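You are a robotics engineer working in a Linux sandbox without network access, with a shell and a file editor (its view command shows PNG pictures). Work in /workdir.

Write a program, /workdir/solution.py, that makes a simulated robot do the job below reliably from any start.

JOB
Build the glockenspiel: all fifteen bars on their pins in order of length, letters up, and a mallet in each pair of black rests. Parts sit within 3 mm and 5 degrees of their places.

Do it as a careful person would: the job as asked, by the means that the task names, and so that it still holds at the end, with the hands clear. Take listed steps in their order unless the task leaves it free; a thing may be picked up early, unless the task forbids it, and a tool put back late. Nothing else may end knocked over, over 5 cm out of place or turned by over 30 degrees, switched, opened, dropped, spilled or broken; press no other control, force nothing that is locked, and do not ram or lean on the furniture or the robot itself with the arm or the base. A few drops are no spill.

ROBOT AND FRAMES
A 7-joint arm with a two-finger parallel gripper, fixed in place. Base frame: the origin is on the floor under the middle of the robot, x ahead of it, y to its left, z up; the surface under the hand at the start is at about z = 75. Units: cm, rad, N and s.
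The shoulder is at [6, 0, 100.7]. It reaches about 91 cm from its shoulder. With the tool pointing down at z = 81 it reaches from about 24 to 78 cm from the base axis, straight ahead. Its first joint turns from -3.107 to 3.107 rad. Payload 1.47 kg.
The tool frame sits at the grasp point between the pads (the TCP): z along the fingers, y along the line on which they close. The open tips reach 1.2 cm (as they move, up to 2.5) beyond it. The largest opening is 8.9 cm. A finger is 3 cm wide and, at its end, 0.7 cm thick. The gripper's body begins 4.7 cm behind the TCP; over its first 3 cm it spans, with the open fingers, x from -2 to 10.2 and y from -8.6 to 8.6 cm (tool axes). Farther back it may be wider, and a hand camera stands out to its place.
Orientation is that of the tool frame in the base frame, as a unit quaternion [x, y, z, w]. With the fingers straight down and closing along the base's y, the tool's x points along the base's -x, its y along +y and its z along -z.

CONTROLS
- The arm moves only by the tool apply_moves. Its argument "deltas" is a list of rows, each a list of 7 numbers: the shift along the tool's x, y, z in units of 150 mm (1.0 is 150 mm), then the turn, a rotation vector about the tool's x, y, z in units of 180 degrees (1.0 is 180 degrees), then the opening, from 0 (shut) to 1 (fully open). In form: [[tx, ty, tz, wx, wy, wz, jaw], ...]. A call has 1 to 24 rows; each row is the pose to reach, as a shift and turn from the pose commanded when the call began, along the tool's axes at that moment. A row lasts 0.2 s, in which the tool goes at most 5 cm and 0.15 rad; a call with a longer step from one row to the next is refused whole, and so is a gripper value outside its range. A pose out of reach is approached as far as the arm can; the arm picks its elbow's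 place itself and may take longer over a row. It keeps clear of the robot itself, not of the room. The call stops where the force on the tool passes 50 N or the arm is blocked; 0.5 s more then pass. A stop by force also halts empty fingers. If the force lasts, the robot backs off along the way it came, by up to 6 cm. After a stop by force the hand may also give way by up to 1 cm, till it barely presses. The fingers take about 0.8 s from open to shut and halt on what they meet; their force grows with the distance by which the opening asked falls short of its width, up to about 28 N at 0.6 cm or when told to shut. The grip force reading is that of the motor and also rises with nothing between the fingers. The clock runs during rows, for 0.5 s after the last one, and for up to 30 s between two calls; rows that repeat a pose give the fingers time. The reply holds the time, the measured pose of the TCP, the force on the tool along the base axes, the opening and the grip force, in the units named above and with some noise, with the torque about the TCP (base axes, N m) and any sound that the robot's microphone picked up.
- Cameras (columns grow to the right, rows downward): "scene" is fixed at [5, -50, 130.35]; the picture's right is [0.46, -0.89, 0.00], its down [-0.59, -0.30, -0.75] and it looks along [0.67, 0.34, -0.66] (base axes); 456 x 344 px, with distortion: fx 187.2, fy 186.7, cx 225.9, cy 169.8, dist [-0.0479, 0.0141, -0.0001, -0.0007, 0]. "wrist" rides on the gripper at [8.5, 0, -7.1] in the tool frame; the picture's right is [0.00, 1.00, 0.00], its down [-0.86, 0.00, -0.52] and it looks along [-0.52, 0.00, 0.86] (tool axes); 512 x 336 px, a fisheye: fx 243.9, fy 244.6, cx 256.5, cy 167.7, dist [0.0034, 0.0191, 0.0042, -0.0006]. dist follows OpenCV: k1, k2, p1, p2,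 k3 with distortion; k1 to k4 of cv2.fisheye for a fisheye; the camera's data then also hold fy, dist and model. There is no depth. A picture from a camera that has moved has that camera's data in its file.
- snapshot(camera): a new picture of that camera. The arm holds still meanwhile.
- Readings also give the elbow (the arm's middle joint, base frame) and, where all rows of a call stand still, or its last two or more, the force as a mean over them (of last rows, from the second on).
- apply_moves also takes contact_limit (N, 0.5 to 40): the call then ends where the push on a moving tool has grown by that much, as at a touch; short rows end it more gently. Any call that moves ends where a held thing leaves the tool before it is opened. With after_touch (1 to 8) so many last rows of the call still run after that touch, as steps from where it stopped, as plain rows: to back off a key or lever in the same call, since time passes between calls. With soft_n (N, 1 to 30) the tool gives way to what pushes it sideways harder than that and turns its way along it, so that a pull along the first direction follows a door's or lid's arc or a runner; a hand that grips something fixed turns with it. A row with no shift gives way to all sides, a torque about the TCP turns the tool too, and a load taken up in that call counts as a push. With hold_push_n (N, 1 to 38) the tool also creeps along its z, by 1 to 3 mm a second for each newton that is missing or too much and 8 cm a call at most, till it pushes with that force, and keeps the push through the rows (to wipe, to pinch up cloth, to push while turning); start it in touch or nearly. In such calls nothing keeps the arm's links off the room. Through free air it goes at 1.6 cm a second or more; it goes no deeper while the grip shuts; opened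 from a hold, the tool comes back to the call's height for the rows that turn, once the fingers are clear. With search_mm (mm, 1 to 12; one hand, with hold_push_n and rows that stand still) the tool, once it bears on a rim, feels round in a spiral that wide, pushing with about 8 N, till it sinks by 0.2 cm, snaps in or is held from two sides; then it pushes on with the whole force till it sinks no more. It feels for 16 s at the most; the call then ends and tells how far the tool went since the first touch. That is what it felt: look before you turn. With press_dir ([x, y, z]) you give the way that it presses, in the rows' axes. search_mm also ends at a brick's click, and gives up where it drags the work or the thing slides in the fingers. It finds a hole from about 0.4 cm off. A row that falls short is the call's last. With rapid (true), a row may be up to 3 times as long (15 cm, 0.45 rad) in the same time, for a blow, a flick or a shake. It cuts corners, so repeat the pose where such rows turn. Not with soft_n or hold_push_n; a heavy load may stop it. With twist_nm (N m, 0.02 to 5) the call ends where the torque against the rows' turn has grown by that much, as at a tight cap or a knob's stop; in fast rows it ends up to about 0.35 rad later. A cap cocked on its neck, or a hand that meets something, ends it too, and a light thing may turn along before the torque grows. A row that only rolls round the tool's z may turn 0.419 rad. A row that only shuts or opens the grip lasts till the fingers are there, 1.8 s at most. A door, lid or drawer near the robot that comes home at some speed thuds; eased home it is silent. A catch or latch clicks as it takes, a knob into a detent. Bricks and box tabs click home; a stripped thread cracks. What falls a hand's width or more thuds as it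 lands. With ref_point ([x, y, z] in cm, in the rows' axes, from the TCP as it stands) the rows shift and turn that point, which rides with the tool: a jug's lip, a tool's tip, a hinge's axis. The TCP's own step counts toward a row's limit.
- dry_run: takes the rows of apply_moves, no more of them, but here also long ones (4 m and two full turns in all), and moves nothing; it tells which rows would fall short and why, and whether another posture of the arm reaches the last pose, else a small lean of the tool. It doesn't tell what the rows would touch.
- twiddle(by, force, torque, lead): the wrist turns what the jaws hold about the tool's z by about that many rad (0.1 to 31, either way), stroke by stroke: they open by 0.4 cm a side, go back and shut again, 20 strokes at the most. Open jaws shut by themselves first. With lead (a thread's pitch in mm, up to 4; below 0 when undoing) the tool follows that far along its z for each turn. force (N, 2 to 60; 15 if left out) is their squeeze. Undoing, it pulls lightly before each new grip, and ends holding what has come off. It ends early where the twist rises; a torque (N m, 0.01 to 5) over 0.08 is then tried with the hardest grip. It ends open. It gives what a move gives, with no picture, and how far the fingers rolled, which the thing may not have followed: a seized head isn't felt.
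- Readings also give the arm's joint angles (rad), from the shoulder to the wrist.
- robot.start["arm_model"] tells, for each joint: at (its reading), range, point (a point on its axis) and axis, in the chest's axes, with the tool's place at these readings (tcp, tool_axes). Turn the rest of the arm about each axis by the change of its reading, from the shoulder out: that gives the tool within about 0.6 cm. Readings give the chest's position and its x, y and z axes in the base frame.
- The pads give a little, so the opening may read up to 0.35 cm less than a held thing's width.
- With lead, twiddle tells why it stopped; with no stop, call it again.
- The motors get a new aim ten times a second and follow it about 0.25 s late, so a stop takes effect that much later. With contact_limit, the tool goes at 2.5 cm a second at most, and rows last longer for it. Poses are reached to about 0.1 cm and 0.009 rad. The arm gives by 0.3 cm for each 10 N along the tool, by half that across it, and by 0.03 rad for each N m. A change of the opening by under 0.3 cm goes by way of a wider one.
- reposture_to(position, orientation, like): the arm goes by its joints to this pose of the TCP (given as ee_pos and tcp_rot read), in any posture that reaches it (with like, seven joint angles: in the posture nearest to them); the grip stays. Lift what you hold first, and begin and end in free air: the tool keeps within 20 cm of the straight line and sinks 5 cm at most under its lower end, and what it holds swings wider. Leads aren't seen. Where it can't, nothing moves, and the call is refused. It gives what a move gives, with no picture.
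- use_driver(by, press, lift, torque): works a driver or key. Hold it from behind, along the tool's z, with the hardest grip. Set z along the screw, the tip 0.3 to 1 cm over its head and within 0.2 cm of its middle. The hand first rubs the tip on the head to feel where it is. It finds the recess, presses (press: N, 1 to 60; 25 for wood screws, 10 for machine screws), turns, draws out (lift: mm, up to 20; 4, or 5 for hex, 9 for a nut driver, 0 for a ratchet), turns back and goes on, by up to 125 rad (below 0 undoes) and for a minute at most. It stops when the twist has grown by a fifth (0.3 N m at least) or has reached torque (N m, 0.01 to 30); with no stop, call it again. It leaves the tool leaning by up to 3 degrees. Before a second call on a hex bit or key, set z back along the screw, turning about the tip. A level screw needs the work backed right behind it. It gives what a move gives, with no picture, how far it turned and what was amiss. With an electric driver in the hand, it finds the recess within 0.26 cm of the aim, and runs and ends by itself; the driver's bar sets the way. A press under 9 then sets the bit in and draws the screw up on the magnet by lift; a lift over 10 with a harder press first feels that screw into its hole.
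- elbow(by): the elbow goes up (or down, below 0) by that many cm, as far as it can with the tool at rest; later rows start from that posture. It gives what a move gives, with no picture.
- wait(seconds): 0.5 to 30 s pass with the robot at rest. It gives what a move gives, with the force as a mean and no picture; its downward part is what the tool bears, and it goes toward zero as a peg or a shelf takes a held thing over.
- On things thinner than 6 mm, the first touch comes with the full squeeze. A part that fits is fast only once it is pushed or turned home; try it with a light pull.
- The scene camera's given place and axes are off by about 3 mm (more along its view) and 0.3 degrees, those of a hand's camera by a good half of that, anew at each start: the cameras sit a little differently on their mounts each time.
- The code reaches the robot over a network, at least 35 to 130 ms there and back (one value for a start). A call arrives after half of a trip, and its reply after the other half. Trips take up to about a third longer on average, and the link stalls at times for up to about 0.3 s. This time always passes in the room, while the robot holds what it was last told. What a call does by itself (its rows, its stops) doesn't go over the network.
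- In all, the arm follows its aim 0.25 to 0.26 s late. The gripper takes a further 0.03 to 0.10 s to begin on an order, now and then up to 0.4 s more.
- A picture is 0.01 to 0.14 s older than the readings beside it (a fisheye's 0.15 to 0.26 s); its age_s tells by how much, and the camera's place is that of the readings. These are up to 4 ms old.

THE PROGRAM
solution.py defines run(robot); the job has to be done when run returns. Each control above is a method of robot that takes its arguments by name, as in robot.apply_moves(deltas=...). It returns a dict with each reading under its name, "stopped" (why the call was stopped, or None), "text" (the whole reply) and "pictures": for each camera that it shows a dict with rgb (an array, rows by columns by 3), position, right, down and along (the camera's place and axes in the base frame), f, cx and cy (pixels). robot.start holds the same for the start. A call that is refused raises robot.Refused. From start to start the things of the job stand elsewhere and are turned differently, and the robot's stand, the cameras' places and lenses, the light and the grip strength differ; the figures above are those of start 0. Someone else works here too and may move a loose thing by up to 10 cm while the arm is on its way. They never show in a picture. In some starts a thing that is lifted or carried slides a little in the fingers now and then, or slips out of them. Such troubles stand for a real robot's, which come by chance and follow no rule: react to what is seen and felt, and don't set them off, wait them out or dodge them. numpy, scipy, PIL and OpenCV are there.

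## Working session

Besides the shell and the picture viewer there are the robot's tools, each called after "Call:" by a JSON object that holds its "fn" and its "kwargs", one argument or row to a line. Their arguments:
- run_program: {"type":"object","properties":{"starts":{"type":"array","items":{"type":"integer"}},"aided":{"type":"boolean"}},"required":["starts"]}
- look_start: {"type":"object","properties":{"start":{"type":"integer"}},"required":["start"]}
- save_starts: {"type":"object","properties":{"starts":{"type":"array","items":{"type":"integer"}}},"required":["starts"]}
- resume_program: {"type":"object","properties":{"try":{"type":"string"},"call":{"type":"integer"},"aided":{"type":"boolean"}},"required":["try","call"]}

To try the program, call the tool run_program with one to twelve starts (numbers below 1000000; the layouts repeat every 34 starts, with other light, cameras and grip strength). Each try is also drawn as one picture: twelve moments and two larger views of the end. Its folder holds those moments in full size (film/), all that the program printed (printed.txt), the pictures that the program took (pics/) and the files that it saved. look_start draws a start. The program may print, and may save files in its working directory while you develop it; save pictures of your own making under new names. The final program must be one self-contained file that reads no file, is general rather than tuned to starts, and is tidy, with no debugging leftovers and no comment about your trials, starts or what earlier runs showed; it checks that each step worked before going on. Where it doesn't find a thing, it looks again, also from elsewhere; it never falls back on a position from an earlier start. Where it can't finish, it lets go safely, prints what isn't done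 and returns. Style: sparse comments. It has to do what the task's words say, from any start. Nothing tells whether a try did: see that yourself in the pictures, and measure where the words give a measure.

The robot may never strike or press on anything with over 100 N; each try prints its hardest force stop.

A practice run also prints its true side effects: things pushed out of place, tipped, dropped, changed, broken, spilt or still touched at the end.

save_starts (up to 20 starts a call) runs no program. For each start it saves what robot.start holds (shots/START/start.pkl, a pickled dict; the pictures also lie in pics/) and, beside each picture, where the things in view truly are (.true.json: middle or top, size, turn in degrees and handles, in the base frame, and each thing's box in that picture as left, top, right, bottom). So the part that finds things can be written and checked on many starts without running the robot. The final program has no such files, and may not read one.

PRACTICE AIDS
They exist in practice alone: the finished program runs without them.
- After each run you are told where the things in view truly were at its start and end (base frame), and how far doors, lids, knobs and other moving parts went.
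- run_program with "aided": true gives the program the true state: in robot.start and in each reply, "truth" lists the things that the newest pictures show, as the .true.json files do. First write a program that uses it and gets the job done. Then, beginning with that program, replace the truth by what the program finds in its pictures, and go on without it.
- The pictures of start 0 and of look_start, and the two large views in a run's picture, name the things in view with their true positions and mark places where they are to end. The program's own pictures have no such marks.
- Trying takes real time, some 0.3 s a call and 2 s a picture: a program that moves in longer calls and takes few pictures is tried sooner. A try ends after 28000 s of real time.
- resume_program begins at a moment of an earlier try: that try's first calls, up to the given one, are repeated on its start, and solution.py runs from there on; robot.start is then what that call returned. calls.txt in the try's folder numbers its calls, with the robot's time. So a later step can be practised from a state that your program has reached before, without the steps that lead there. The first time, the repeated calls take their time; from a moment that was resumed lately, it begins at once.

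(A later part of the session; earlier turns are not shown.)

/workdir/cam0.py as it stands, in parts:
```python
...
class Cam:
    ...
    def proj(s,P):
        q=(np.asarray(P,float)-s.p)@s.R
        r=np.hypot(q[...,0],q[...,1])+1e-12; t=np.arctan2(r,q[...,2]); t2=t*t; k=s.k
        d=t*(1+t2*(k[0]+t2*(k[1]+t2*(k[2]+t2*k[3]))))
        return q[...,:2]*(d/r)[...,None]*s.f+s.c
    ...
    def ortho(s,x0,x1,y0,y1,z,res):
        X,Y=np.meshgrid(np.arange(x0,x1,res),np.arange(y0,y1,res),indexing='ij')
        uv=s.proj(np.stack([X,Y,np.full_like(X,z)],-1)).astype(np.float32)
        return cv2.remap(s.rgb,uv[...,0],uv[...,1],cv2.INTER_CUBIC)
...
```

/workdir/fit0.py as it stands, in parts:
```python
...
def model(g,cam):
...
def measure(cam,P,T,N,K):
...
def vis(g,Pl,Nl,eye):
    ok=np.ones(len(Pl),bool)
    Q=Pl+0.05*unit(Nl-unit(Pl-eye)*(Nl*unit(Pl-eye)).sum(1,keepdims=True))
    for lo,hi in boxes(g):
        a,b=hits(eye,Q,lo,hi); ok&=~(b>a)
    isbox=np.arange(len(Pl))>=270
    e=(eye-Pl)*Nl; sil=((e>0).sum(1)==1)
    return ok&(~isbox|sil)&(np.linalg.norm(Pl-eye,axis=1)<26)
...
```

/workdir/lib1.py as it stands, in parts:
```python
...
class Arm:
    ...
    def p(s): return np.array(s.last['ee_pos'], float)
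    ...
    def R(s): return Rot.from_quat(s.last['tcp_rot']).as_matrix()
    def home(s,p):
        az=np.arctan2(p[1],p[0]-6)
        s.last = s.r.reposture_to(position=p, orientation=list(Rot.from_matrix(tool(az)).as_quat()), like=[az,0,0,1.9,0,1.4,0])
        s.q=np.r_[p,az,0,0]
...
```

```bash
cd /workdir; head -11 runs/007_start0/printed.txt | cut -c1-110; cat > t1.py <<'EOF'
from fit0 import *
x,g=pickle.load(open('geo.pkl','rb'))
L=pickle.load(open('runs/007_start0/log.pkl','rb'))
for i,r in enumerate(L[:14]):
    c=Cam(r['pictures']['wrist'],x); y=np.zeros(3)
    def gg(y):
        h=dict(g);h['cx']+=y[0];h['cy']+=y[1];h['yaw']+=y[2]; return h
    for K in (5,3,2):
        P,T,N,Pl,Nl,eye=model(gg(y),c); uv,n,ok=measure(c,P,T,N,K); ok&=vis(g,Pl,Nl,eye)
        s=least_squares(lambda y:((c.proj(model(gg(y),c)[0][ok])-uv[ok])*n[ok]).sum(1),y,loss='cauchy',f_scale=0.4,x_scale=[1,1,.1]); y=s.x
    print(i,r['tag'],y.round(4),np.median(abs(s.fun)).round(2),ok.sum(),c.p.round(3))
ims=[cv2.resize(list(r['pictures'].values())[0]['rgb'][:,:,::-1],(768,504),interpolation=cv2.INTER_CUBIC) for r in [L[i] for i in (14,15,16,20,21,22)]]
cv2.imwrite('v/o.png',np.vstack([np.hstack(ims[i:i+2]) for i in range(0,6,2)]))
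EOF
python3 t1.py
```

```text
home 3.1 [44.97, 10.02, 103.0] err [-0.03  0.02  0.  ] [-0.002 -0.002  0.004] None [0.5, -1.3, -0.3] 8.88 [0.2
go 4.6 [49.92, 18.05, 90.03] err [-0.08  0.05  0.03] [0.    0.004 0.002] None [0.1, 0.0, -0.2] 8.88 [0.286, 0.
  wait 5.7 [49.88, 18.01, 90.03] err [-0.12  0.01  0.03] [0.002 0.002 0.002] None [0.8, 0.0, -0.3] 8.88 [0.286
go 7.1 [46.19, 6.0, 85.09] err [-0.11  0.    0.09] [0.004 0.002 0.002] None [0.5, 0.0, -0.4] 8.88 [0.157, -0.0
  wait 8.2 [46.22, 6.04, 85.1] err [-0.08  0.04  0.1 ] [0.002 0.002 0.002] None [0.0, -0.4, -0.1] 8.88 [0.157,
go 10.7 [46.42, 29.97, 84.96] err [ 0.12 -0.03 -0.04] [0.002 0.    0.002] None [0.3, 0.1, -0.4] 8.88 [0.436, 0
  wait 11.8 [46.4, 29.99, 84.96] err [ 0.1  -0.01 -0.04] [0.002 0.002 0.002] None [0.7, 0.7, -0.4] 8.88 [0.436
go 15.6 [46.41, 14.05, 84.95] err [ 0.11  0.05 -0.05] [ 0.004  0.001 -0.   ] None [-0.8, -0.6, 0.8] 8.88 [0.35
  wait 16.6 [46.41, 14.03, 84.94] err [ 0.11  0.03 -0.06] [ 0.004  0.001 -0.   ] None [0.7, 0.3, -0.2] 8.88 [0
go 22.6 [46.32, 20.05, 85.01] err [0.02 0.05 0.01] [-0.003  0.     0.003] None [-0.5, 0.6, -0.4] 8.88 [0.288, 
  wait 23.6 [46.32, 20.03, 85.0] err [0.02 0.03 0.  ] [-0.003  0.     0.001] None [0.2, 0.0, 0.1] 8.88 [0.288,
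0 s0 [0.1606 0.0613 0.0015] 0.14 293 [58.515 17.999 96.54 ]
1 s1 [0.0138 0.0272 0.0006] 0.12 295 [58.476 17.95  96.6  ]
2 s0 [-0.0154 -0.0096  0.0005] 0.17 259 [54.816  5.911 91.63 ]
3 s1 [-0.0315  0.0167  0.0008] 0.12 259 [54.826  5.98  91.67 ]
4 s0 [ 0.0319 -0.037   0.0005] 0.11 196 [55.026 29.93  91.52 ]
5 s1 [0.0087 0.0109 0.0014] 0.11 195 [55.006 29.95  91.52 ]
6 s0 [-0.0245  0.0218  0.0005] 0.15 119 [46.429  5.426 91.48 ]
7 s1 [-0.003   0.0181 -0.0003] 0.14 120 [46.428  5.416 91.47 ]
8 s0 [ 0.0017 -0.021   0.0061] 0.13 136 [46.381 28.575 91.58 ]
9 s1 [-0.0036 -0.0176  0.0001] 0.09 134 [46.401 28.555 91.57 ]
10 t [0.1787 0.0307 0.0014] 0.12 173 [54.377 18.02  96.93 ]
11 t [-0.1233  0.0011  0.0005] 0.19 320 [54.455 17.969 89.846]
12 t [-0.014   0.177   0.0012] 0.17 283 [54.605 11.094 92.922]
13 t [-0.0216 -0.154   0.0003] 0.14 270 [54.617 24.788 92.96 ]
```

View /workdir/v/o.png

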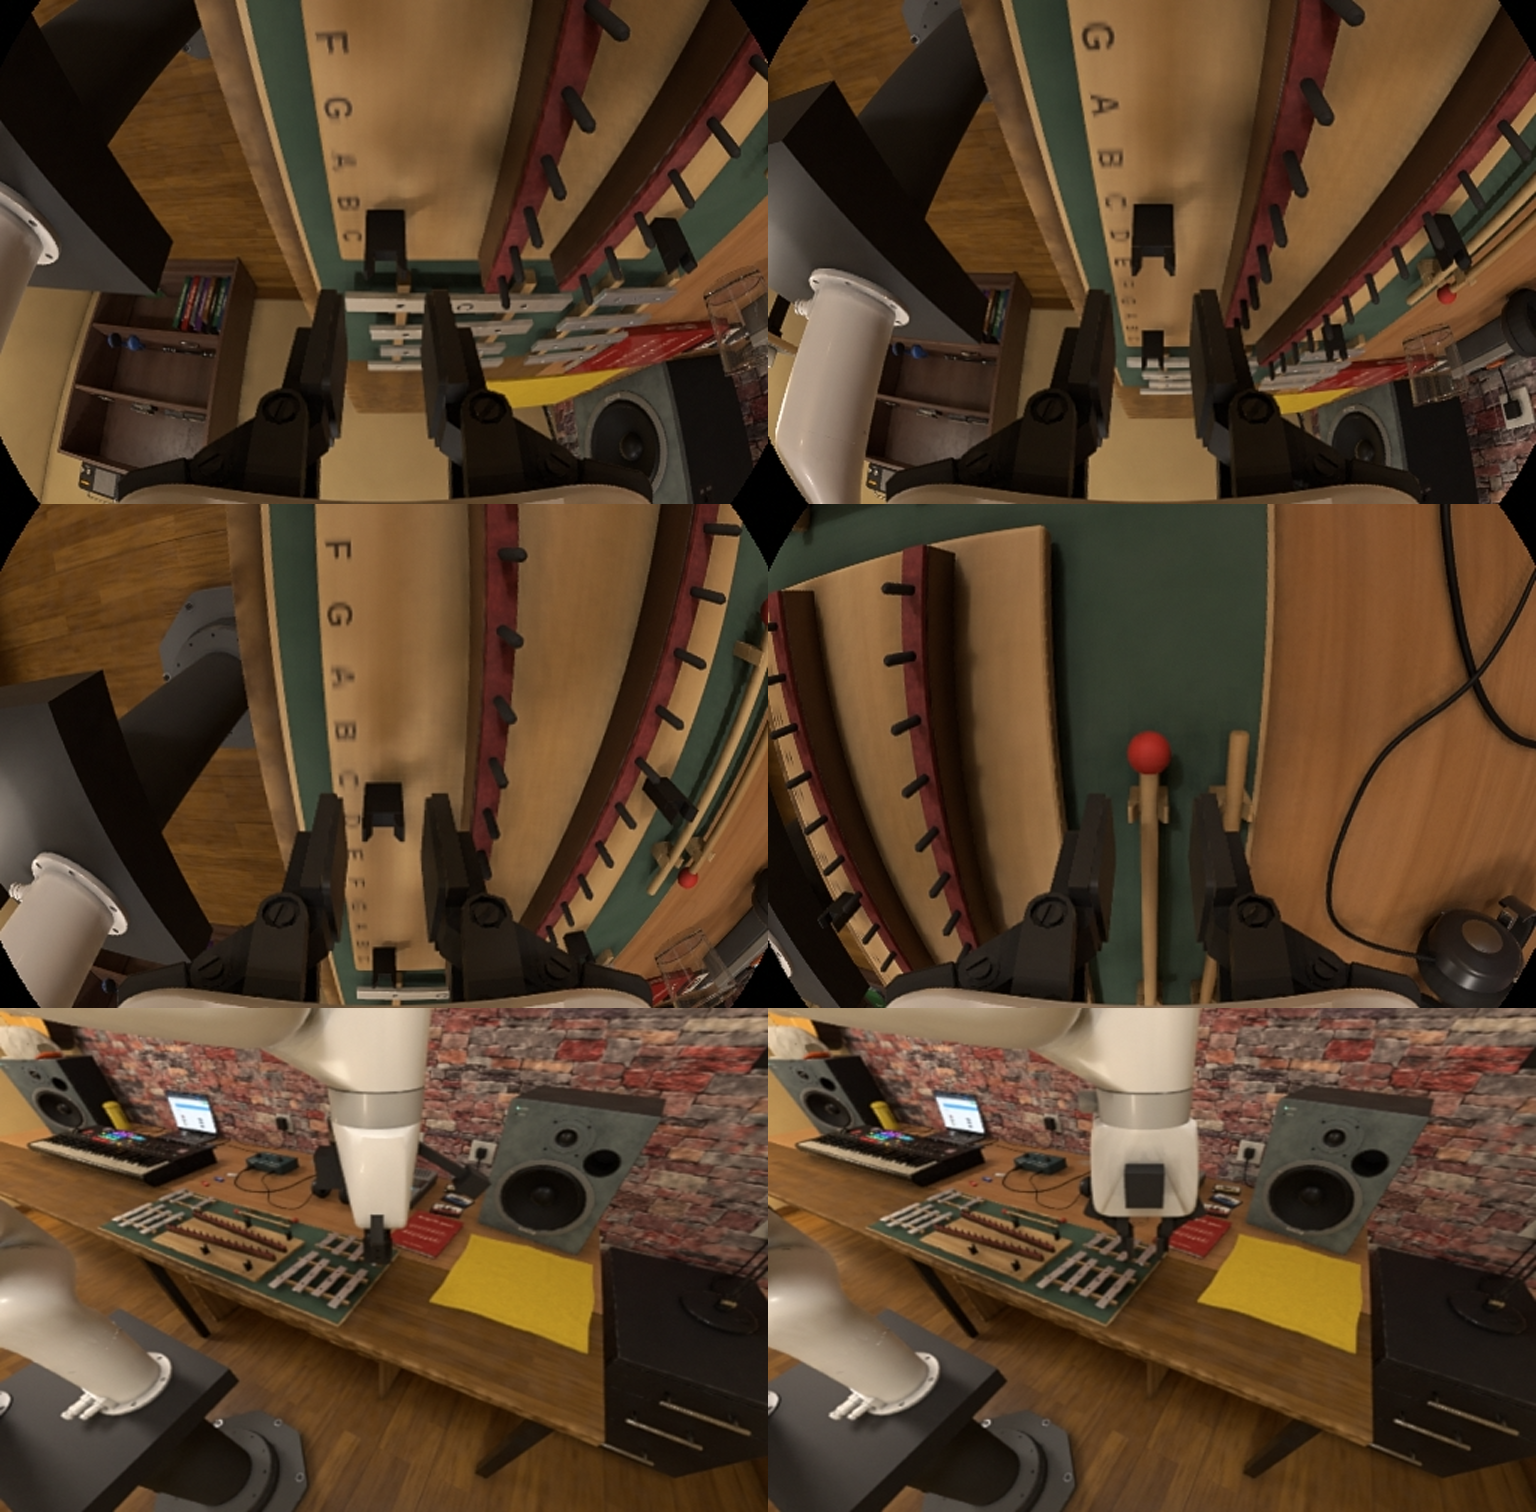

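```bash
cd /workdir; cat > t2.py <<'EOF'
from fit0 import *
A=pickle.load(open('runs/005_start0/log.pkl','rb'));B=pickle.load(open('runs/007_start0/log.pkl','rb'))
pics=[A[i]['pictures']['wrist'] for i in (1,2,3,4,5,6,7,8)]+[B[i]['pictures']['wrist'] for i in (1,3,5,7,9,10,11,12,13,14,15,16,17,18)]
x6,g=pickle.load(open('geo.pkl','rb')); keys=list(g)
x6=x6+np.array([0,0.35*0.517,-0.35*0.856,0,0,0])
for k in ('top','rtop','rfloor'): g[k]+=0.35
x=np.r_[x6,[g[k] for k in keys]]; ncal=6
for K in (4,3,2,1.5):
    g=dict(zip(keys,x[ncal:])); M=[]
    for p in pics:
        c=Cam(p,x[:ncal]); P,T,N,Pl,Nl,eye=model(g,c); uv,n,ok=measure(c,P,T,N,K); ok&=vis(g,Pl,Nl,eye); M.append((uv[ok],n[ok],ok))
    def res(x,split=False):
        g=dict(zip(keys,x[ncal:])); out=[]
        for p,(uv,n,ok) in zip(pics,M):
            c=Cam(p,x[:ncal]); out.append(((c.proj(model(g,c)[0][ok])-uv)*n).sum(1))
        return out if split else np.concatenate(out)
    r=least_squares(res,x,loss='cauchy',f_scale=0.4,x_scale='jac',max_nfev=6); x=r.x
print(x[:ncal].round(4),{k:round(float(v),3) for k,v in zip(keys,x[ncal:])}); print([ (len(e),round(float(np.median(abs(e))),2)) for e in res(x,True)])
pickle.dump((x[:6],dict(zip(keys,x[6:]))),open('geo2.pkl','wb'))
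# rest profile on the plane of its face
c=Cam(B[15]['pictures']['wrist'],x[:6]); 
Z,X=np.meshgrid(np.arange(82,76.5,-0.01),np.arange(37,40.5,0.01),indexing='ij'); o=[]
for i,y in ((15,17.85),(14,2.85),(16,17.85)):
    c=Cam(B[i]['pictures']['wrist'],x[:6]); uv=c.proj(np.stack([X,0*X+y,Z],-1)).astype(np.float32)
    im=cv2.remap(c.rgb,uv[...,0],uv[...,1],cv2.INTER_CUBIC); im=(255*(im/255.)**0.55).astype(np.uint8)
    im[::50,:15]=255; im[:15,::50]=255; o.append(im)
c=Cam(B[20]['pictures']['wrist'],x[:6]); m=c.ortho(57,64.5,20,31,77.7,0.01)[:550]
cv2.imwrite('v/o.png',np.vstack([np.hstack(o),m[:,:1050]])[:,:,::-1])
EOF
python3 t2.py
```

```text
[ 0.0285 -0.1252  0.1398 -0.005   0.001   0.001 ] {'cx': 46.364, 'cy': 17.957, 'yaw': -0.0, 'pitch': 2.449, 'half': 0.275, 'pr': 0.2, 'top': 81.209, 'rx': 7.592, 'ry1': -0.494, 'ry2': -15.487, 'rw': 0.836, 'rt': 0.379, 'rtop': 80.381, 'rfloor': 79.509, 'rin': 0.47, 'lin': 0.985}
[(369, 0.13), (261, 0.21), (317, 0.16), (197, 0.17), (167, 0.16), (177, 0.21), (173, 0.21), (92, 0.26), (288, 0.2), (251, 0.24), (189, 0.17), (110, 0.17), (124, 0.18), (168, 0.34), (308, 0.19), (279, 0.15), (264, 0.2), (145, 0.34), (153, 0.4), (149, 0.19), (158, 0.23), (153, 0.15)]
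```

View /workdir/v/o.png

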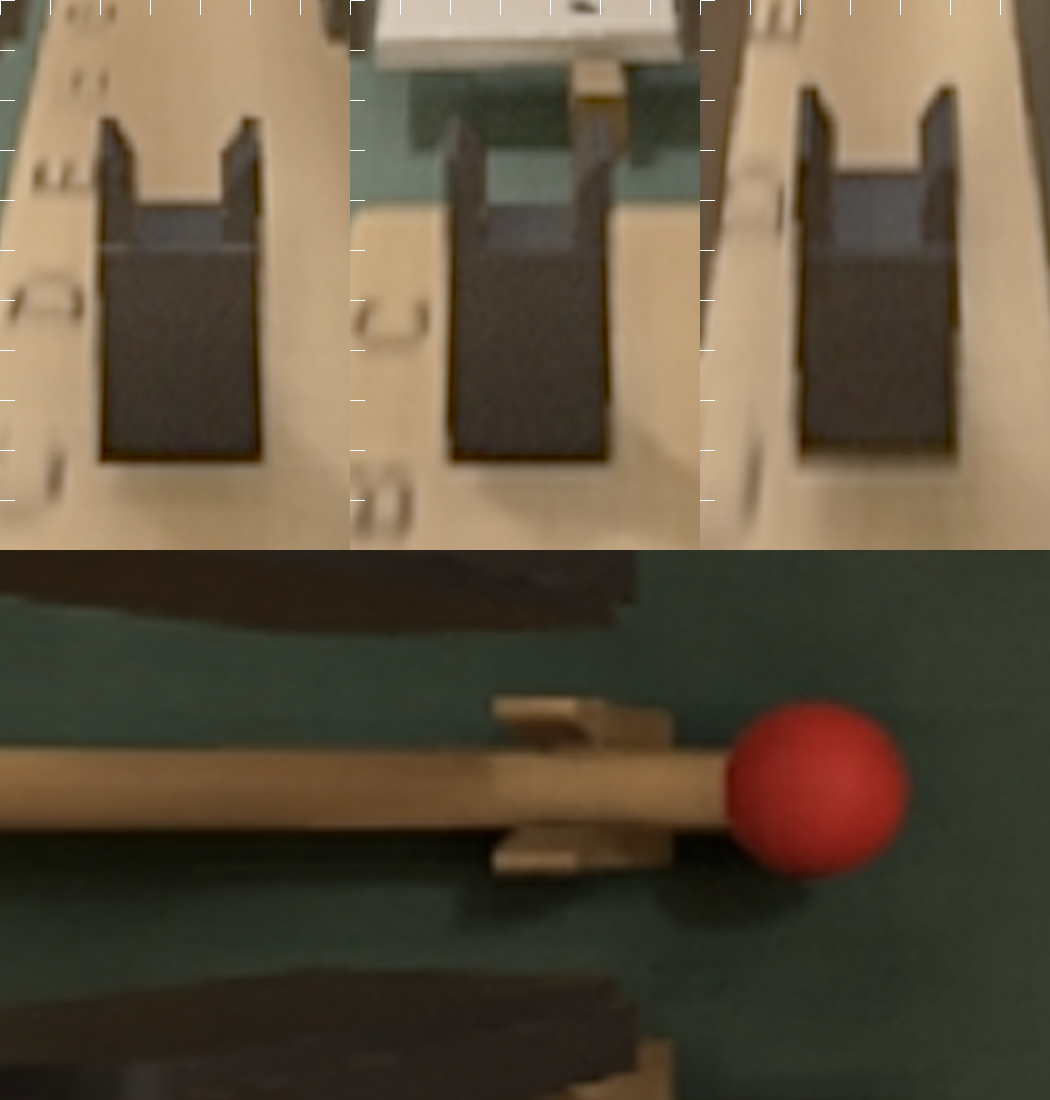

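```bash
cd /workdir; cat > t3.py <<'EOF'
from cam0 import *
import json
np.set_printoptions(precision=2,suppress=True,linewidth=200)
def samp(c,P):
    uv=c.proj(np.array(P,float)); ok=(uv[:,0]>30)&(uv[:,0]<482)&(uv[:,1]>2)&(uv[:,1]<200)
    return c.rgb[uv[ok,1].round().astype(int),uv[ok,0].round().astype(int)].astype(float)
def lc(v): return np.c_[np.log(v[:,0]+4)-np.log(v[:,1]+4),np.log(v[:,2]+4)-np.log(v[:,1]+4),v[:,1]]
def row(name,c,T):
    t=[t for t in T if t['size'][1]==16.0][0]; fx,fy=t['centre'][0]+1.7,t['centre'][1]+25
    B=[np.array(t['centre'])+[d*t['size'][1]*np.cos(np.radians(t['yaw']+90)),d*t['size'][1]*np.sin(np.radians(t['yaw']+90)),0.25] for t in T if t['name']=='chime bar' for d in (-.42,-.15,.15,.42)]
    b=lc(samp(c,B)); m=lc(samp(c,[[fx+x,fy+y,75.8] for x in (-8,0,5,12,16) for y in (-21.5,21.5)]+[[fx+11.5,fy+y,75.8] for y in range(-18,18,4)])); w=lc(samp(c,[[fx+x,fy+y,77.4] for x in (-6,8.5) for y in range(-12,18,3)]))
    g=c.rgb[330:334,230:280].reshape(-1,3).astype(float)
    if min(len(b),len(m),len(w)): print(name,'mat',np.median(m,0),'wood',np.median(w,0),'bar lo',np.percentile(b,5,0),'hi',np.percentile(b,95,0),'grip',np.median(lc(g),0))
for s in range(0,34):
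    if s==1: continue
    d=pickle.load(open(f'shots/{s}/start.pkl','rb')); T=json.load(open(f'shots/{s}/pics/000_scene.true.json'))['things']
    if s%2==0: row(s,Cam(d['pictures']['wrist']),T)
T=json.load(open(f'shots/0/pics/000_scene.true.json'))['things']
for f,I in (('005',(0,1,2,9)),('006',(0,1,3,4,17))):
    L=pickle.load(open(f'runs/{f}_start0/log.pkl','rb'))
    for i in I: row(f+str(i),Cam(L[i]['pictures']['wrist']),T)
EOF
python3 t3.py
```

```text
0 mat [-0.12 -0.27 48.5 ] wood [ 0.3  -0.45 96.5 ] bar lo [ 0.09 -0.13 94.  ] hi [  0.18  -0.08 154.4 ] grip [ 0.33 -0.15 56.  ]
2 mat [-0.19 -0.17 81.  ] wood [  0.2   -0.33 165.  ] bar lo [  0.05  -0.13 128.95] hi [  0.15  -0.04 205.1 ] grip [ 0.29 -0.2  85.5 ]
4 mat [-0.14 -0.26 47.  ] wood [ 0.28 -0.44 93.  ] bar lo [ 0.08 -0.19 83.  ] hi [  0.19  -0.08 186.  ] grip [ 0.17 -0.23 94.  ]
6 mat [-0.14 -0.24 56.5 ] wood [  0.27  -0.44 123.  ] bar lo [  0.07  -0.19 107.4 ] hi [  0.17  -0.08 206.5 ] grip [  0.16  -0.23 113.  ]
8 mat [-0.14 -0.21 66.  ] wood [  0.24  -0.41 122.  ] bar lo [  0.1   -0.14 113.7 ] hi [  0.13  -0.04 160.2 ] grip [  0.15  -0.24 110.  ]
10 mat [-0.12 -0.22 61.  ] wood [  0.28  -0.42 104.  ] bar lo [ 0.1  -0.17 95.  ] hi [  0.2   -0.08 196.  ] grip [  0.13  -0.16 142.  ]
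12 mat [-0.17 -0.25 60.  ] wood [  0.26  -0.46 112.5 ] bar lo [ 0.   -0.17 94.3 ] hi [  0.11   0.   255.  ] grip [ 0.25 -0.21 91.  ]
14 mat [-0.17 -0.21 50.  ] wood [  0.23  -0.39 104.  ] bar lo [ 0.07 -0.15 90.4 ] hi [  0.14  -0.06 142.4 ] grip [ 0.21 -0.24 66.  ]
16 mat [-0.15 -0.24 66.  ] wood [  0.27  -0.45 123.5 ] bar lo [  0.    -0.14 117.85] hi [  0.14  -0.03 255.  ] grip [ 0.17 -0.2  76.5 ]
18 mat [-0.11 -0.29 77.  ] wood [  0.29  -0.49 142.  ] bar lo [  0.    -0.21 134.9 ] hi [  0.17   0.   255.  ] grip [  0.12  -0.21 167.5 ]
20 mat [-0.17 -0.24 50.  ] wood [ 0.26 -0.44 94.  ] bar lo [  0.01  -0.13 112.8 ] hi [  0.1   -0.04 233.6 ] grip [ 0.16 -0.21 47.  ]
22 mat [-0.04 -0.33 50.  ] wood [ 0.34 -0.53 90.  ] bar lo [  0.16  -0.21 105.45] hi [  0.21  -0.15 135.1 ] grip [  0.24  -0.3  102.  ]
24 mat [-0.1  -0.28 42.  ] wood [ 0.3  -0.48 81.5 ] bar lo [ 0.13 -0.16 89.  ] hi [  0.18  -0.11 126.8 ] grip [ 0.2  -0.29 92.  ]
26 mat [-0.19 -0.19 51.  ] wood [ 0.27 -0.45 83.5 ] bar lo [ 0.07 -0.11 88.5 ] hi [  0.12  -0.03 146.5 ] grip [ 0.3  -0.12 48.  ]
28 mat [-0.17 -0.19 54.5 ] wood [  0.23  -0.35 113.  ] bar lo [ 0.05 -0.12 93.25] hi [  0.13  -0.02 163.35] grip [ 0.21 -0.3  70.  ]
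30 mat [-0.16 -0.27 54.  ] wood [  0.26  -0.45 108.  ] bar lo [ 0.04 -0.23 87.  ] hi [  0.18  -0.09 183.5 ] grip [ 0.21 -0.36 69.  ]
32 mat [-0.13 -0.28 55.  ] wood [  0.27  -0.45 118.  ] bar lo [  0.08  -0.16 112.  ] hi [  0.16  -0.11 180.8 ] grip [ 0.21 -0.31 84.  ]
0050 mat [-0.14 -0.24 58.  ] wood [  0.28  -0.44 112.  ] bar lo [ 0.07 -0.16 88.95] hi [  0.17  -0.07 230.25] grip [ 0.29 -0.21 57.  ]
0051 mat [-0.12 -0.23 52.  ] wood [  0.28  -0.44 109.  ] bar lo [ 0.09 -0.16 88.6 ] hi [  0.16  -0.07 206.95] grip [ 0.42 -0.48 24.  ]
0052 mat [-0.15 -0.26 49.  ] wood [  0.26  -0.41 111.  ] bar lo [ 0.09 -0.17 91.15] hi [  0.17  -0.1  154.6 ] grip [ 0.44 -0.58 37.  ]
0059 mat [-0.13 -0.26 49.5 ] wood [  0.25  -0.41 124.  ] bar lo [  0.09  -0.16 110.6 ] hi [  0.16  -0.08 151.7 ] grip [ 0.41 -0.52 80.  ]
0060 mat [-0.13 -0.25 59.  ] wood [  0.28  -0.41 106.  ] bar lo [  0.    -0.15 138.85] hi [  0.12   0.   255.  ] grip [ 0.29 -0.33 23.  ]
0061 mat [-0.13 -0.25 55.  ] wood [  0.27  -0.38 117.5 ] bar lo [  0.01  -0.12 186.8 ] hi [  0.1  -0.  253. ] grip [ 0.15 -0.17 44.  ]
0063 mat [-0.13 -0.25 52.5 ] wood [ 0.29 -0.42 98.  ] bar lo [  0.07  -0.14 144.7 ] hi [  0.11  -0.08 215.3 ] grip [ 0.16 -0.18 44.  ]
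0064 mat [-0.14 -0.26 56.  ] wood [  0.28  -0.44 109.  ] bar lo [  0.01  -0.08 199.5 ] hi [  0.08   0.   242.75] grip [ 0.37 -0.39 21.  ]
00617 mat [-0.13 -0.25 46.  ] wood [ 0.28 -0.37 98.5 ] bar lo [  0.03  -0.16 132.1 ] hi [  0.13  -0.03 245.8 ] grip [ 0.12 -0.13 97.  ]
```

```bash
mkdir -p /workdir/src; cd /workdir; cat > src/a_head.py <<'EOF'
"""Builds the glockenspiel, guided by the wrist camera. Units: cm, rad, N."""
import itertools

import cv2
import numpy as np
from scipy.spatial.transform import Rotation

SHOULDER = np.array([6.0, 0.0, 100.7])
ARM_SPAN, WRIST_BACK, WRIST_SIDE = 64.9, 24.7, 7.6
TIP, FINGER_HALF, FINGER_THICK = 2.47, 1.5, 0.9
DESK_Z = 75.0

SEMITONES = np.array([0, 2, 4, 5, 7, 9, 11, 12, 14, 16, 17, 19, 21, 23, 24])
LENGTHS = 16.0 * 2.0 ** (-SEMITONES / 24)
LETTERS = "CDEFGAB"
NOTES = range(len(LENGTHS))
BAR_HALF, BAR_THICK, HOLE_R = 1.0, 0.5, 0.3

# Heights are over the frame's underside, which lies on the tray's mat.
TRAY, RACK, BOARD, FELT, PIN_TOP = 0.8, 1.2, 1.6, 3.8, 5.4
PIN_R, PIN_PITCH = 0.2, 2.45
REST_X, REST_Y, REST_FLOOR, REST_TOP = 7.6, (-0.5, -15.5), 3.75, 4.6
REST_HALF = np.array([0.84, 0.39])
HEAD_R, SHAFT_R, SHAFT_LENGTH = 0.9, 0.4, 21.1

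X, Y, Z = np.eye(3)


def unit(v):
    return v / (np.linalg.norm(v, axis=-1, keepdims=True) + 1e-12)


def turn(vector):
    return Rotation.from_rotvec(vector).as_matrix()


def heading(v):
    return np.arctan2(v[1], v[0])


def level(angle):
    return np.array([np.cos(angle), np.sin(angle), 0.0])


def wrap(angle):
    return (angle + np.pi) % (2 * np.pi) - np.pi


def ramp(value, low, high):
    return np.clip((value - low) / (high - low), 0, 1)


def lattice(*axes):
    return np.array(list(itertools.product(*axes)), float)


def pin_offset(note):
    return 0.276 * (16.0 - 8.0 * note / 14)


def bar_length(note):
    extended = np.r_[LENGTHS[0] + 2.7, LENGTHS, LENGTHS[-1] - 1.2]
    return np.interp(note, np.r_[-3, NOTES, 17], extended)

EOF
cat > src/b_view.py <<'EOF'

class View:
    """A wrist picture, with the camera's pose corrected by its mounting error."""

    def __init__(self, picture, tcp, axes, opening, mount):
        self.tcp, self.axes = tcp, axes
        self.focal = np.array([picture["f"], picture["fy"]])
        self.centre = np.array([picture["cx"], picture["cy"]])
        self.lens = np.r_[np.asarray(picture["dist"])[::-1], 1.0]
        given = np.array([picture["right"], picture["down"], picture["along"]]).T
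        self.given = np.array(picture["position"], float), Rotation.from_matrix(given).as_matrix()
        self.remount(mount)
        self.clear = np.ones(picture["rgb"].shape[:2], np.float32)
        self.mask_hand(opening)
        self.classify(np.asarray(picture["rgb"], np.float32))

    def remount(self, mount):
        position, axes = self.given
        self.eye, self.R = position + axes @ mount[:3], axes @ turn(mount[3:])

    def project(self, points):
        q = (points - self.eye) @ self.R
        r = np.hypot(q[..., 0], q[..., 1]) + 1e-9
        angle = np.minimum(np.arctan2(r, q[..., 2]), 1.6)
        scale = angle * np.polyval(self.lens, angle ** 2) / r
        return q[..., :2] * scale[..., None] * self.focal + self.centre

    def sample(self, image, pixels):
        shape = pixels.shape[:-1]
        grid = pixels.reshape(shape[0], -1, 2).astype(np.float32)
        return cv2.remap(image, grid, None, cv2.INTER_LINEAR).reshape(shape + image.shape[2:])

    def at(self, image, points):
        return self.sample(image, self.project(points))

    def block(self, points):
        hull = cv2.convexHull(np.round(self.project(points)).astype(np.int32))
        cv2.fillConvexPoly(self.clear, hull, 0)
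        cv2.polylines(self.clear, [hull], True, 0, 3)

    def mask_hand(self, opening):
        rows, columns = np.indices(self.clear.shape)
        self.clear[np.hypot(columns - self.centre[0], rows - self.centre[1]) > 1.1 * self.focal[0]] = 0
        self.clear[:2], self.clear[-2:], self.clear[:, :2], self.clear[:, -2:] = 0, 0, 0, 0
        inner, tip = opening / 2, min(TIP, 3.7 - 0.28 * opening)
        boxes = [lattice((-2.2, 2.2), np.linspace(-5.3, 5.3, 7), (-4.7, -6.0))]
        for side in (-1, 1):
            boxes.append(lattice((-1.5, 1.5), side * (inner + np.array([0, 1.0])), (tip, tip - 4.5)))
            boxes.append(lattice((-1.6, 1.6), side * (inner + np.array([0.2, 1.9])), (tip - 3.2, tip - 7)))
            boxes.append(lattice((-1.4, 1.4), side * np.linspace(inner + 1, inner + 5.5, 4), (tip - 5.4, -6)))
        for box in boxes:
            self.block(self.tcp + box @ self.axes.T)

    def classify(self, rgb):
        """Scores each pixel for each material, with the green mat as the colour reference."""
        rgb = cv2.GaussianBlur(rgb, (0, 0), 0.6)
        log = np.log(rgb + 4)
        green = (log[..., 0] < log[..., 1]) & (log[..., 2] < log[..., 1] - 0.1) & (rgb[..., 1] > 28)
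        green &= self.clear > 0
        if green.sum() > 1500:
            rgb = rgb * np.clip(np.array([48, 55, 43]) / np.median(rgb[green], axis=0), 0.55, 1.6)
            rgb = rgb.astype(np.float32)
            log = np.log(rgb + 4)
        r, b, g = log[..., 0] - log[..., 1], log[..., 2] - log[..., 1], rgb[..., 1]
        self.light = rgb[..., 0].copy()
        self.shine = rgb @ np.float32([-0.5, 0.3, 1.0])
        self.straw = rgb @ np.float32([-0.25, 1.25, -0.3])
        self.blush = rgb @ np.float32([1.0, -1.3, 0.0])
        self.metal = ramp(b - r, -0.55, -0.37) * ramp(g, 62, 85) * ramp(r, -0.14, -0.06)
        self.wood = ramp(r, 0.08, 0.18) * ramp(r, 0.46, 0.36) * ramp(b - r, -0.4, -0.52) * ramp(g, 45, 70)
        self.mat = ramp(r, 0.05, -0.05) * ramp(b, -0.05, -0.15) * ramp(g, 110, 85)
        self.felt = ramp(r, 0.5, 0.75) * ramp(b, -0.3, -0.1)
        self.black = ramp(rgb.max(axis=2), 52, 34)
        self.red = ramp(r, 0.75, 1.05) * ramp(rgb[..., 0], 50, 80) * ramp(b, -0.55, -0.4)

    def edges(self, part, span):
        """Seeks each point of the part's outline across its edge, up to span pixels off."""
        points, along, outward, group, shown = part.outline(part.local(self.eye))
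        pixels = self.project(part.world(points))
        tangent = unit(self.project(part.world(points + 0.01 * along)) - pixels)
        normal = tangent[:, ::-1] * [1, -1]
        outside = self.project(part.world(points + 0.01 * outward)) - pixels
        normal *= np.sign((outside * normal).sum(axis=1))[:, None]
        offsets = np.arange(-span - 1.5, span + 1.6, 0.5)
        line = pixels[:, None] + offsets[:, None] * normal[:, None]
        profile = np.zeros(line.shape[:2])
        for index, image in enumerate(part.contrast(self)):
            rows = group == index
            for shift in (-0.8, 0, 0.8):
                profile[rows] += self.sample(image, line[rows] + shift * tangent[rows, None]) / 3
        fall = profile[:, :-4] - profile[:, 4:]
        offsets = offsets[2:-2]
        peak = (fall[:, 1:-1] >= fall[:, :-2]) & (fall[:, 1:-1] > fall[:, 2:])
        merit = peak * np.sqrt(np.maximum(fall[:, 1:-1], 0)) * np.exp(-0.7 * (offsets[1:-1] / span) ** 2)
        k = merit.argmax(axis=1) + 1
        before, top, after = (fall[np.arange(len(k)), k + d] for d in (-1, 0, 1))
        offset = offsets[k] + 0.25 * np.clip((before - after) / (before - 2 * top + after - 1e-9), -1, 1)
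        shown = shown & (self.sample(self.clear, pixels) > 0.99)
        weight = shown * (merit.max(axis=1) > 0) * ramp(top, 4, 16)
        return pixels + offset[:, None] * normal, normal, weight, offset, group, shown

EOF
cat > src/c_parts.py <<'EOF'

class Part:
    """A rigid part. Subclasses give its outline in groups, each brighter inside in one image."""

    def __init__(self, p, R, note=0.0):
        self.p, self.R, self.note = np.array(p, float), R, note

    def world(self, points):
        return points @ self.R.T + self.p

    def local(self, points):
        return (points - self.p) @ self.R

    def moved(self, step):
        return type(self)(self.world(step[:3]), self.R @ turn(step[3:6]), self.note + step[6])

    def carried(self, shift, rotation):
        return type(self)(rotation @ self.p + shift, rotation @ self.R, self.note)

    @staticmethod
    def join(*groups):
        """Stacks (group number, points, tangents, outward normals, shown) into one outline."""
        columns = [[], [], [], [], []]
        for number, points, along, outward, shown in groups:
            values = (points, along + 0 * points, outward + 0 * points,
                      np.full(len(points), number), np.ones(len(points), bool) & shown)
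            for column, value in zip(columns, values):
                column.append(value)
        return [np.concatenate(column) for column in columns]


class Bar(Part):
    """Origin in the middle of the top face, x along the bar."""

    @property
    def half(self):
        return bar_length(self.note) / 2

    def hull(self, margin=0.0):
        reach = self.half + margin
        return self.world(lattice(np.linspace(-reach, reach, 9),
                                  (-BAR_HALF - margin, BAR_HALF + margin), (0, -BAR_THICK)))

    def contrast(self, view):
        return [view.shine] * 4

    def outline(self, eye):
        along = np.linspace(-1, 1, 18)[:, None] * (self.half - 0.3) * X
        across = np.linspace(-0.7, 0.7, 7)[:, None] * Y
        ring = np.array([level(a) for a in np.arange(12) * np.pi / 6])
        groups = []
        for side in (-1, 1):
            groups += [(0, along + side * BAR_HALF * Y, X, side * Y, True),
                       (1 + (side > 0), across + side * self.half * X, Y, side * X, True),
                       (3, side * pin_offset(self.note) * X + HOLE_R * ring, np.cross(Z, ring), -ring, True)]
        return self.join(*groups)


class Frame(Part):
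    """Origin under the middle of the pins, y toward the long bars, x away from the letters."""

    PINS = np.array([[side * pin_offset(n), (7 - n) * PIN_PITCH, PIN_TOP - PIN_R]
                     for n in NOTES for side in (-1, 1)])
    RESTS = lattice((-REST_X, REST_X), REST_Y, (0,))

    def seat(self, note):
        return Bar(self.world(np.array([0, (7 - note) * PIN_PITCH, FELT + BAR_THICK])), self.R, note)

    def cradle(self, side):
        return self.world(np.array([side * REST_X, np.mean(REST_Y), REST_FLOOR + SHAFT_R]))

    def contrast(self, view):
        return [-view.light] * 2

    def outline(self, eye):
        sight = unit(self.PINS - eye)
        aside = unit(np.cross(sight, Z))
        above = np.cross(aside, sight)
        near = np.linalg.norm(self.PINS - eye, axis=1) < 2.2 * eye[2]
        groups = []
        for side, drop in itertools.product((-1, 1), (0.15, 0.55)):
            groups.append((0, self.PINS + side * PIN_R * aside - drop * Z, Z, side * aside, near))
        for angle in (-0.7, 0, 0.7):
            outward = np.cos(angle) * above + np.sin(angle) * aside
            groups.append((0, self.PINS + PIN_R * outward, np.cross(sight, outward), outward, near))
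        posts = np.repeat(self.RESTS, 5, axis=0) + np.tile(np.linspace(2.4, REST_TOP - 0.3, 5), 4)[:, None] * Z
        for corner in lattice((-1, 1), (-1, 1), (0,)):
            points = posts + corner * np.r_[REST_HALF, 0]
            facing = ((eye - points) * corner > 0).sum(axis=1)
            near = np.linalg.norm(points - eye, axis=1) < 2.2 * eye[2]
            groups.append((1, points, Z, corner, near & (facing == 1)))
        return self.join(*groups)


class Mallet(Part):
    """Origin in the middle of the head, x from the handle toward the head."""

    def hull(self, margin=0.0):
        reach = HEAD_R + margin
        return self.world(lattice(np.linspace(-SHAFT_LENGTH, reach, 12), (-reach, reach), (-SHAFT_R, SHAFT_R)))

    def contrast(self, view):
        return [view.blush, view.straw]

    def outline(self, eye):
        sight = unit(-eye)
        aside = unit(np.cross(X, sight))
        ahead = np.cross(sight, aside)
        angles = np.linspace(-2.3, 2.3, 20)[:, None]
        outward = np.cos(angles) * ahead + np.sin(angles) * aside
        shaft = np.linspace(-SHAFT_LENGTH + 0.5, -1.5, 30)[:, None] * X
        return self.join((0, HEAD_R * outward, np.cross(sight, outward), outward, True),
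                         (1, shaft + SHAFT_R * aside, X, aside, True),
                         (1, shaft - SHAFT_R * aside, X, -aside, True))


def fit(part, views, freedom, spans=(6, 4, 2.5, 2), mount=None):
    """Lays the part's outline on the pictures' edges.

    freedom: how far the part may plausibly be off in shift, turn (own axes) and note.
    With mount given, the camera's mounting error is fitted too, in place.
    """
    freedom = np.r_[freedom, np.zeros(6) if mount is None else [0.3] * 3 + [0.006] * 3]
    free = np.flatnonzero(freedom)
    step = np.r_[np.zeros(7), np.zeros(6) if mount is None else mount]

    def misfit(step, found):
        trial, errors = part.moved(step), []
        for view, (pixels, normal, *_) in zip(views, found):
            if mount is not None:
                view.remount(step[7:])
            points = trial.world(trial.outline(trial.local(view.eye))[0])
            errors.append(((view.project(points) - pixels) * normal).sum(axis=1))
        return np.concatenate(errors)

    for span in spans:
        found = [view.edges(part.moved(step), span) for view in views]
        weight = np.concatenate([edges[2] for edges in found])
        error = misfit(step, found)
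        slope = np.array([misfit(step + 1e-4 * np.eye(13)[k], found) - error for k in free]).T / 1e-4
        change = np.zeros(len(free))
        for scale in np.geomspace(span, span / 4, 5):
            trust = weight / (1 + ((error + slope @ change) / scale) ** 2) ** 2
            stiffness = np.diag(freedom[free] ** -2.0)
            change = -np.linalg.solve(slope.T @ (trust[:, None] * slope) + stiffness,
                                      slope.T @ (trust * error) + stiffness @ step[free])
        step[free] += change
        misfit(step, found)
    if mount is not None:
        mount[:] = step[7:]
    return part.moved(step)


def support(part, views):
    """For each group of the outline, the share that lies on edges; nan where too little is in sight."""
    _, _, weight, offset, group, shown = (np.concatenate(c) for c in zip(*(v.edges(part, 2) for v in views)))
    good = (weight > 0.15) & (np.abs(offset) < 1.3)
    return np.array([good[rows].mean() if rows.sum() >= 4 else np.nan
                     for rows in (shown & (group == g) for g in range(group.max() + 1))])

EOF
cat > dev.py <<'EOF'
import json, pickle, glob, os, sys, numpy as np, cv2
def build(parts=None):
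    return ''.join(open(f).read() for f in sorted(glob.glob('/workdir/src/[a-y]_*.py')))
exec(compile(build(), 'built', 'exec'))
np.set_printoptions(precision=3, suppress=True, linewidth=200)
def view_of(rec, mount=np.zeros(6)):
    m = rec.get('move', rec)
    return View(rec['pictures']['wrist'], np.array(m['ee_pos']), Rotation.from_quat(m['tcp_rot']).as_matrix(), m['opening'], mount), rec['pictures']['wrist']['rgb']
def draw(view, rgb, parts, k=2, mask=True):
    im = cv2.resize(np.ascontiguousarray(rgb[:, :, ::-1]), None, fx=k, fy=k, interpolation=cv2.INTER_CUBIC)
    if mask:
        m = cv2.resize(view.clear, None, fx=k, fy=k) < 0.5
        im[m] = im[m] * 0.7 + np.array([60, 0, 0])
    for p in parts:
        px, n, w, off, g, sh = view.edges(p, 2)
        for q, o, ww, s in zip(px - off[:, None] * n, off, w, sh):
            if s: cv2.circle(im, tuple(int(round((z + .5) * k - .5)) for z in q), 1, (0, 255, 0) if ww > .15 and abs(o) < 1.3 else (0, 0, 255), -1)
    return im
def sheet(ims, cols, name='v/o.png'):
    ims = list(ims); ims += [ims[0] * 0] * (-len(ims) % cols)
    cv2.imwrite('/workdir/' + name, np.vstack([np.hstack(ims[i:i + cols]) for i in range(0, len(ims), cols)]))
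def ypr(R): return np.degrees(Rotation.from_matrix(R).as_euler('ZYX'))
EOF
cat > t4.py <<'EOF'
from dev import *
import time
A=pickle.load(open('runs/005_start0/log.pkl','rb'));B=pickle.load(open('runs/007_start0/log.pkl','rb'));C=pickle.load(open('runs/006_start0/log.pkl','rb'))
V=[view_of(B[i])[0] for i in (1,7,9,10,11,12,13)]
mount=np.zeros(6); t=time.time()
F=fit(Frame([46.6,17.7,75.8],turn(0.02*Z)),V,[1,1,.5,0,0,.1,0],spans=(10,8,6,4,2.5,2),mount=mount)
print(F.p,ypr(F.R),mount,support(F,V),time.time()-t)
T=[t for t in A[0]['truth'] if t['name']=='chime bar']
V=[view_of(r,mount) for r in (A[1],A[2],A[9],A[10],A[11],C[17],A[4],B[3],B[5])]
for n,t in enumerate(T):
    b=Bar(np.array(t['centre'])+[0,0,.3],turn(np.radians(t['yaw']+90)*Z),n)
    vs=[v for v,_ in V if np.linalg.norm(v.eye-b.p)<36]
    if not vs: continue
    b=fit(b,vs,[1,1,.5,.05,.05,.1,1]); print(n,t['centre'],t['yaw']+90,b.p,ypr(b.R),round(b.note,2),support(b,vs),len(vs))
ims=[]
for r,z in ((C[17],77.5),(C[21],77.5+84.92-79.12),(C[26],80.1),(A[11],77.5)):
    v,rgb=view_of(r,mount); p=[44.1,-7] if z<78 else [46.25,35.2]; n=0
    if r is A[11]: p=[58.6,-7]; n=14
    b=fit(Bar(p+[z],turn((-.05 if z<78 else 0)*Z),n),[v],[1,1,.5,.02,.05,.1,0]); f=fit(F,[v],[1,1,0,0,0,.1,0])
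    print(b.p,ypr(b.R),support(b,[v]),f.p,support(f,[v])); ims.append(draw(v,rgb,[b,f],k=1.5))
sheet(ims,2)
EOF
python3 t4.py
```

```text
[46.369 17.956 75.783] [0.07 0.   0.  ] [ 0.001 -0.154  0.128 -0.006  0.003 -0.   ] [0.976 0.989] 0.22951292991638184
0 [44.1, -7.0, 77.2] -3.0 [44.137 -7.042 77.497] [-3.022 -0.186  0.026] 0.05 [1.    1.    1.    0.924] 7
1 [44.1, 53.2, 77.2] 2.0 [44.122 53.259 77.464] [ 1.587 -0.307  0.668] 0.95 [1. 1. 1. 1.] 2
2 [44.1, -22.3, 77.2] 0.0 [ 44.148 -22.302  77.513] [-0.258  0.065 -0.127] 2.07 [0.977 1.    1.    0.938] 6
3 [44.1, 43.0, 77.2] -2.0 [44.142 42.98  77.506] [-2.03  -0.121  0.086] 3.02 [1. 1. 1. 1.] 3
4 [44.1, -12.1, 77.2] 3.0 [ 44.135 -12.146  77.493] [ 2.992 -0.18   0.096] 4.05 [0.958 1.    1.    1.   ] 6
5 [44.1, 58.3, 77.2] 1.0 [44.105 58.409 77.449] [ 1.541 -0.211  0.644] 4.81 [0.968 1.    1.    1.   ] 2
6 [44.1, -17.2, 77.2] -1.0 [ 44.136 -17.243  77.486] [-1.178  0.008  0.051] 6.06 [0.982 1.    1.    0.992] 6
7 [44.1, 48.1, 77.2] -3.0 [44.135 48.112 77.481] [-3.048 -0.062  0.109] 7.0 [1. 1. 1. 1.] 2
8 [58.6, -17.2, 77.2] 2.0 [ 58.638 -17.298  77.472] [ 1.162  0.355 -0.401] 7.98 [0.824 0.905   nan 0.808] 6
9 [58.6, 58.3, 77.2] 0.0 [58.6 58.3 77.5] [0. 0. 0.] 9.0 [nan nan nan nan] 1
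10 [58.6, -12.1, 77.2] -2.0 [ 58.654 -12.17   77.5  ] [-1.906 -0.774  0.028] 9.91 [0.919 0.905 1.    0.875] 6
11 [58.6, 43.0, 77.2] 3.0 [58.635 43.031 77.408] [ 2.946  0.063 -0.3  ] 11.08 [ 1.  1. nan  1.] 2
12 [58.6, -22.3, 77.2] 1.0 [ 58.618 -22.321  77.518] [ 0.491 -0.06  -0.302] 12.03 [1. 1. 1. 1.] 5
13 [58.6, 53.2, 77.2] -1.0 [58.428 53.123 77.648] [-2.472 -1.219  0.434] 13.05 [1.    1.      nan 0.958] 2
14 [58.6, -7.0, 77.2] -3.0 [58.645 -7.055 77.474] [-3.077 -0.513 -0.239] 14.02 [1.    1.    1.    0.979] 6
[44.097 -7.056 77.437] [-2.985  0.552  0.059] [1. 1. 1. 1.] [46.346 17.925 75.783] [1. 1.]
[46.151 35.274 83.106] [0.096 0.349 0.012] [0.917 1.    1.    1.   ] [46.505 18.055 75.783] [0.881 1.   ]
[46.348 35.133 80.182] [ 0.025 -0.059  0.013] [1.    1.    1.    0.875] [46.424 17.893 75.783] [0.971 0.955]
[58.627 -7.058 77.491] [-3.018 -0.375 -0.019] [1.    1.    1.    0.958] [46.33  18.014 75.783] [nan  1.]
```

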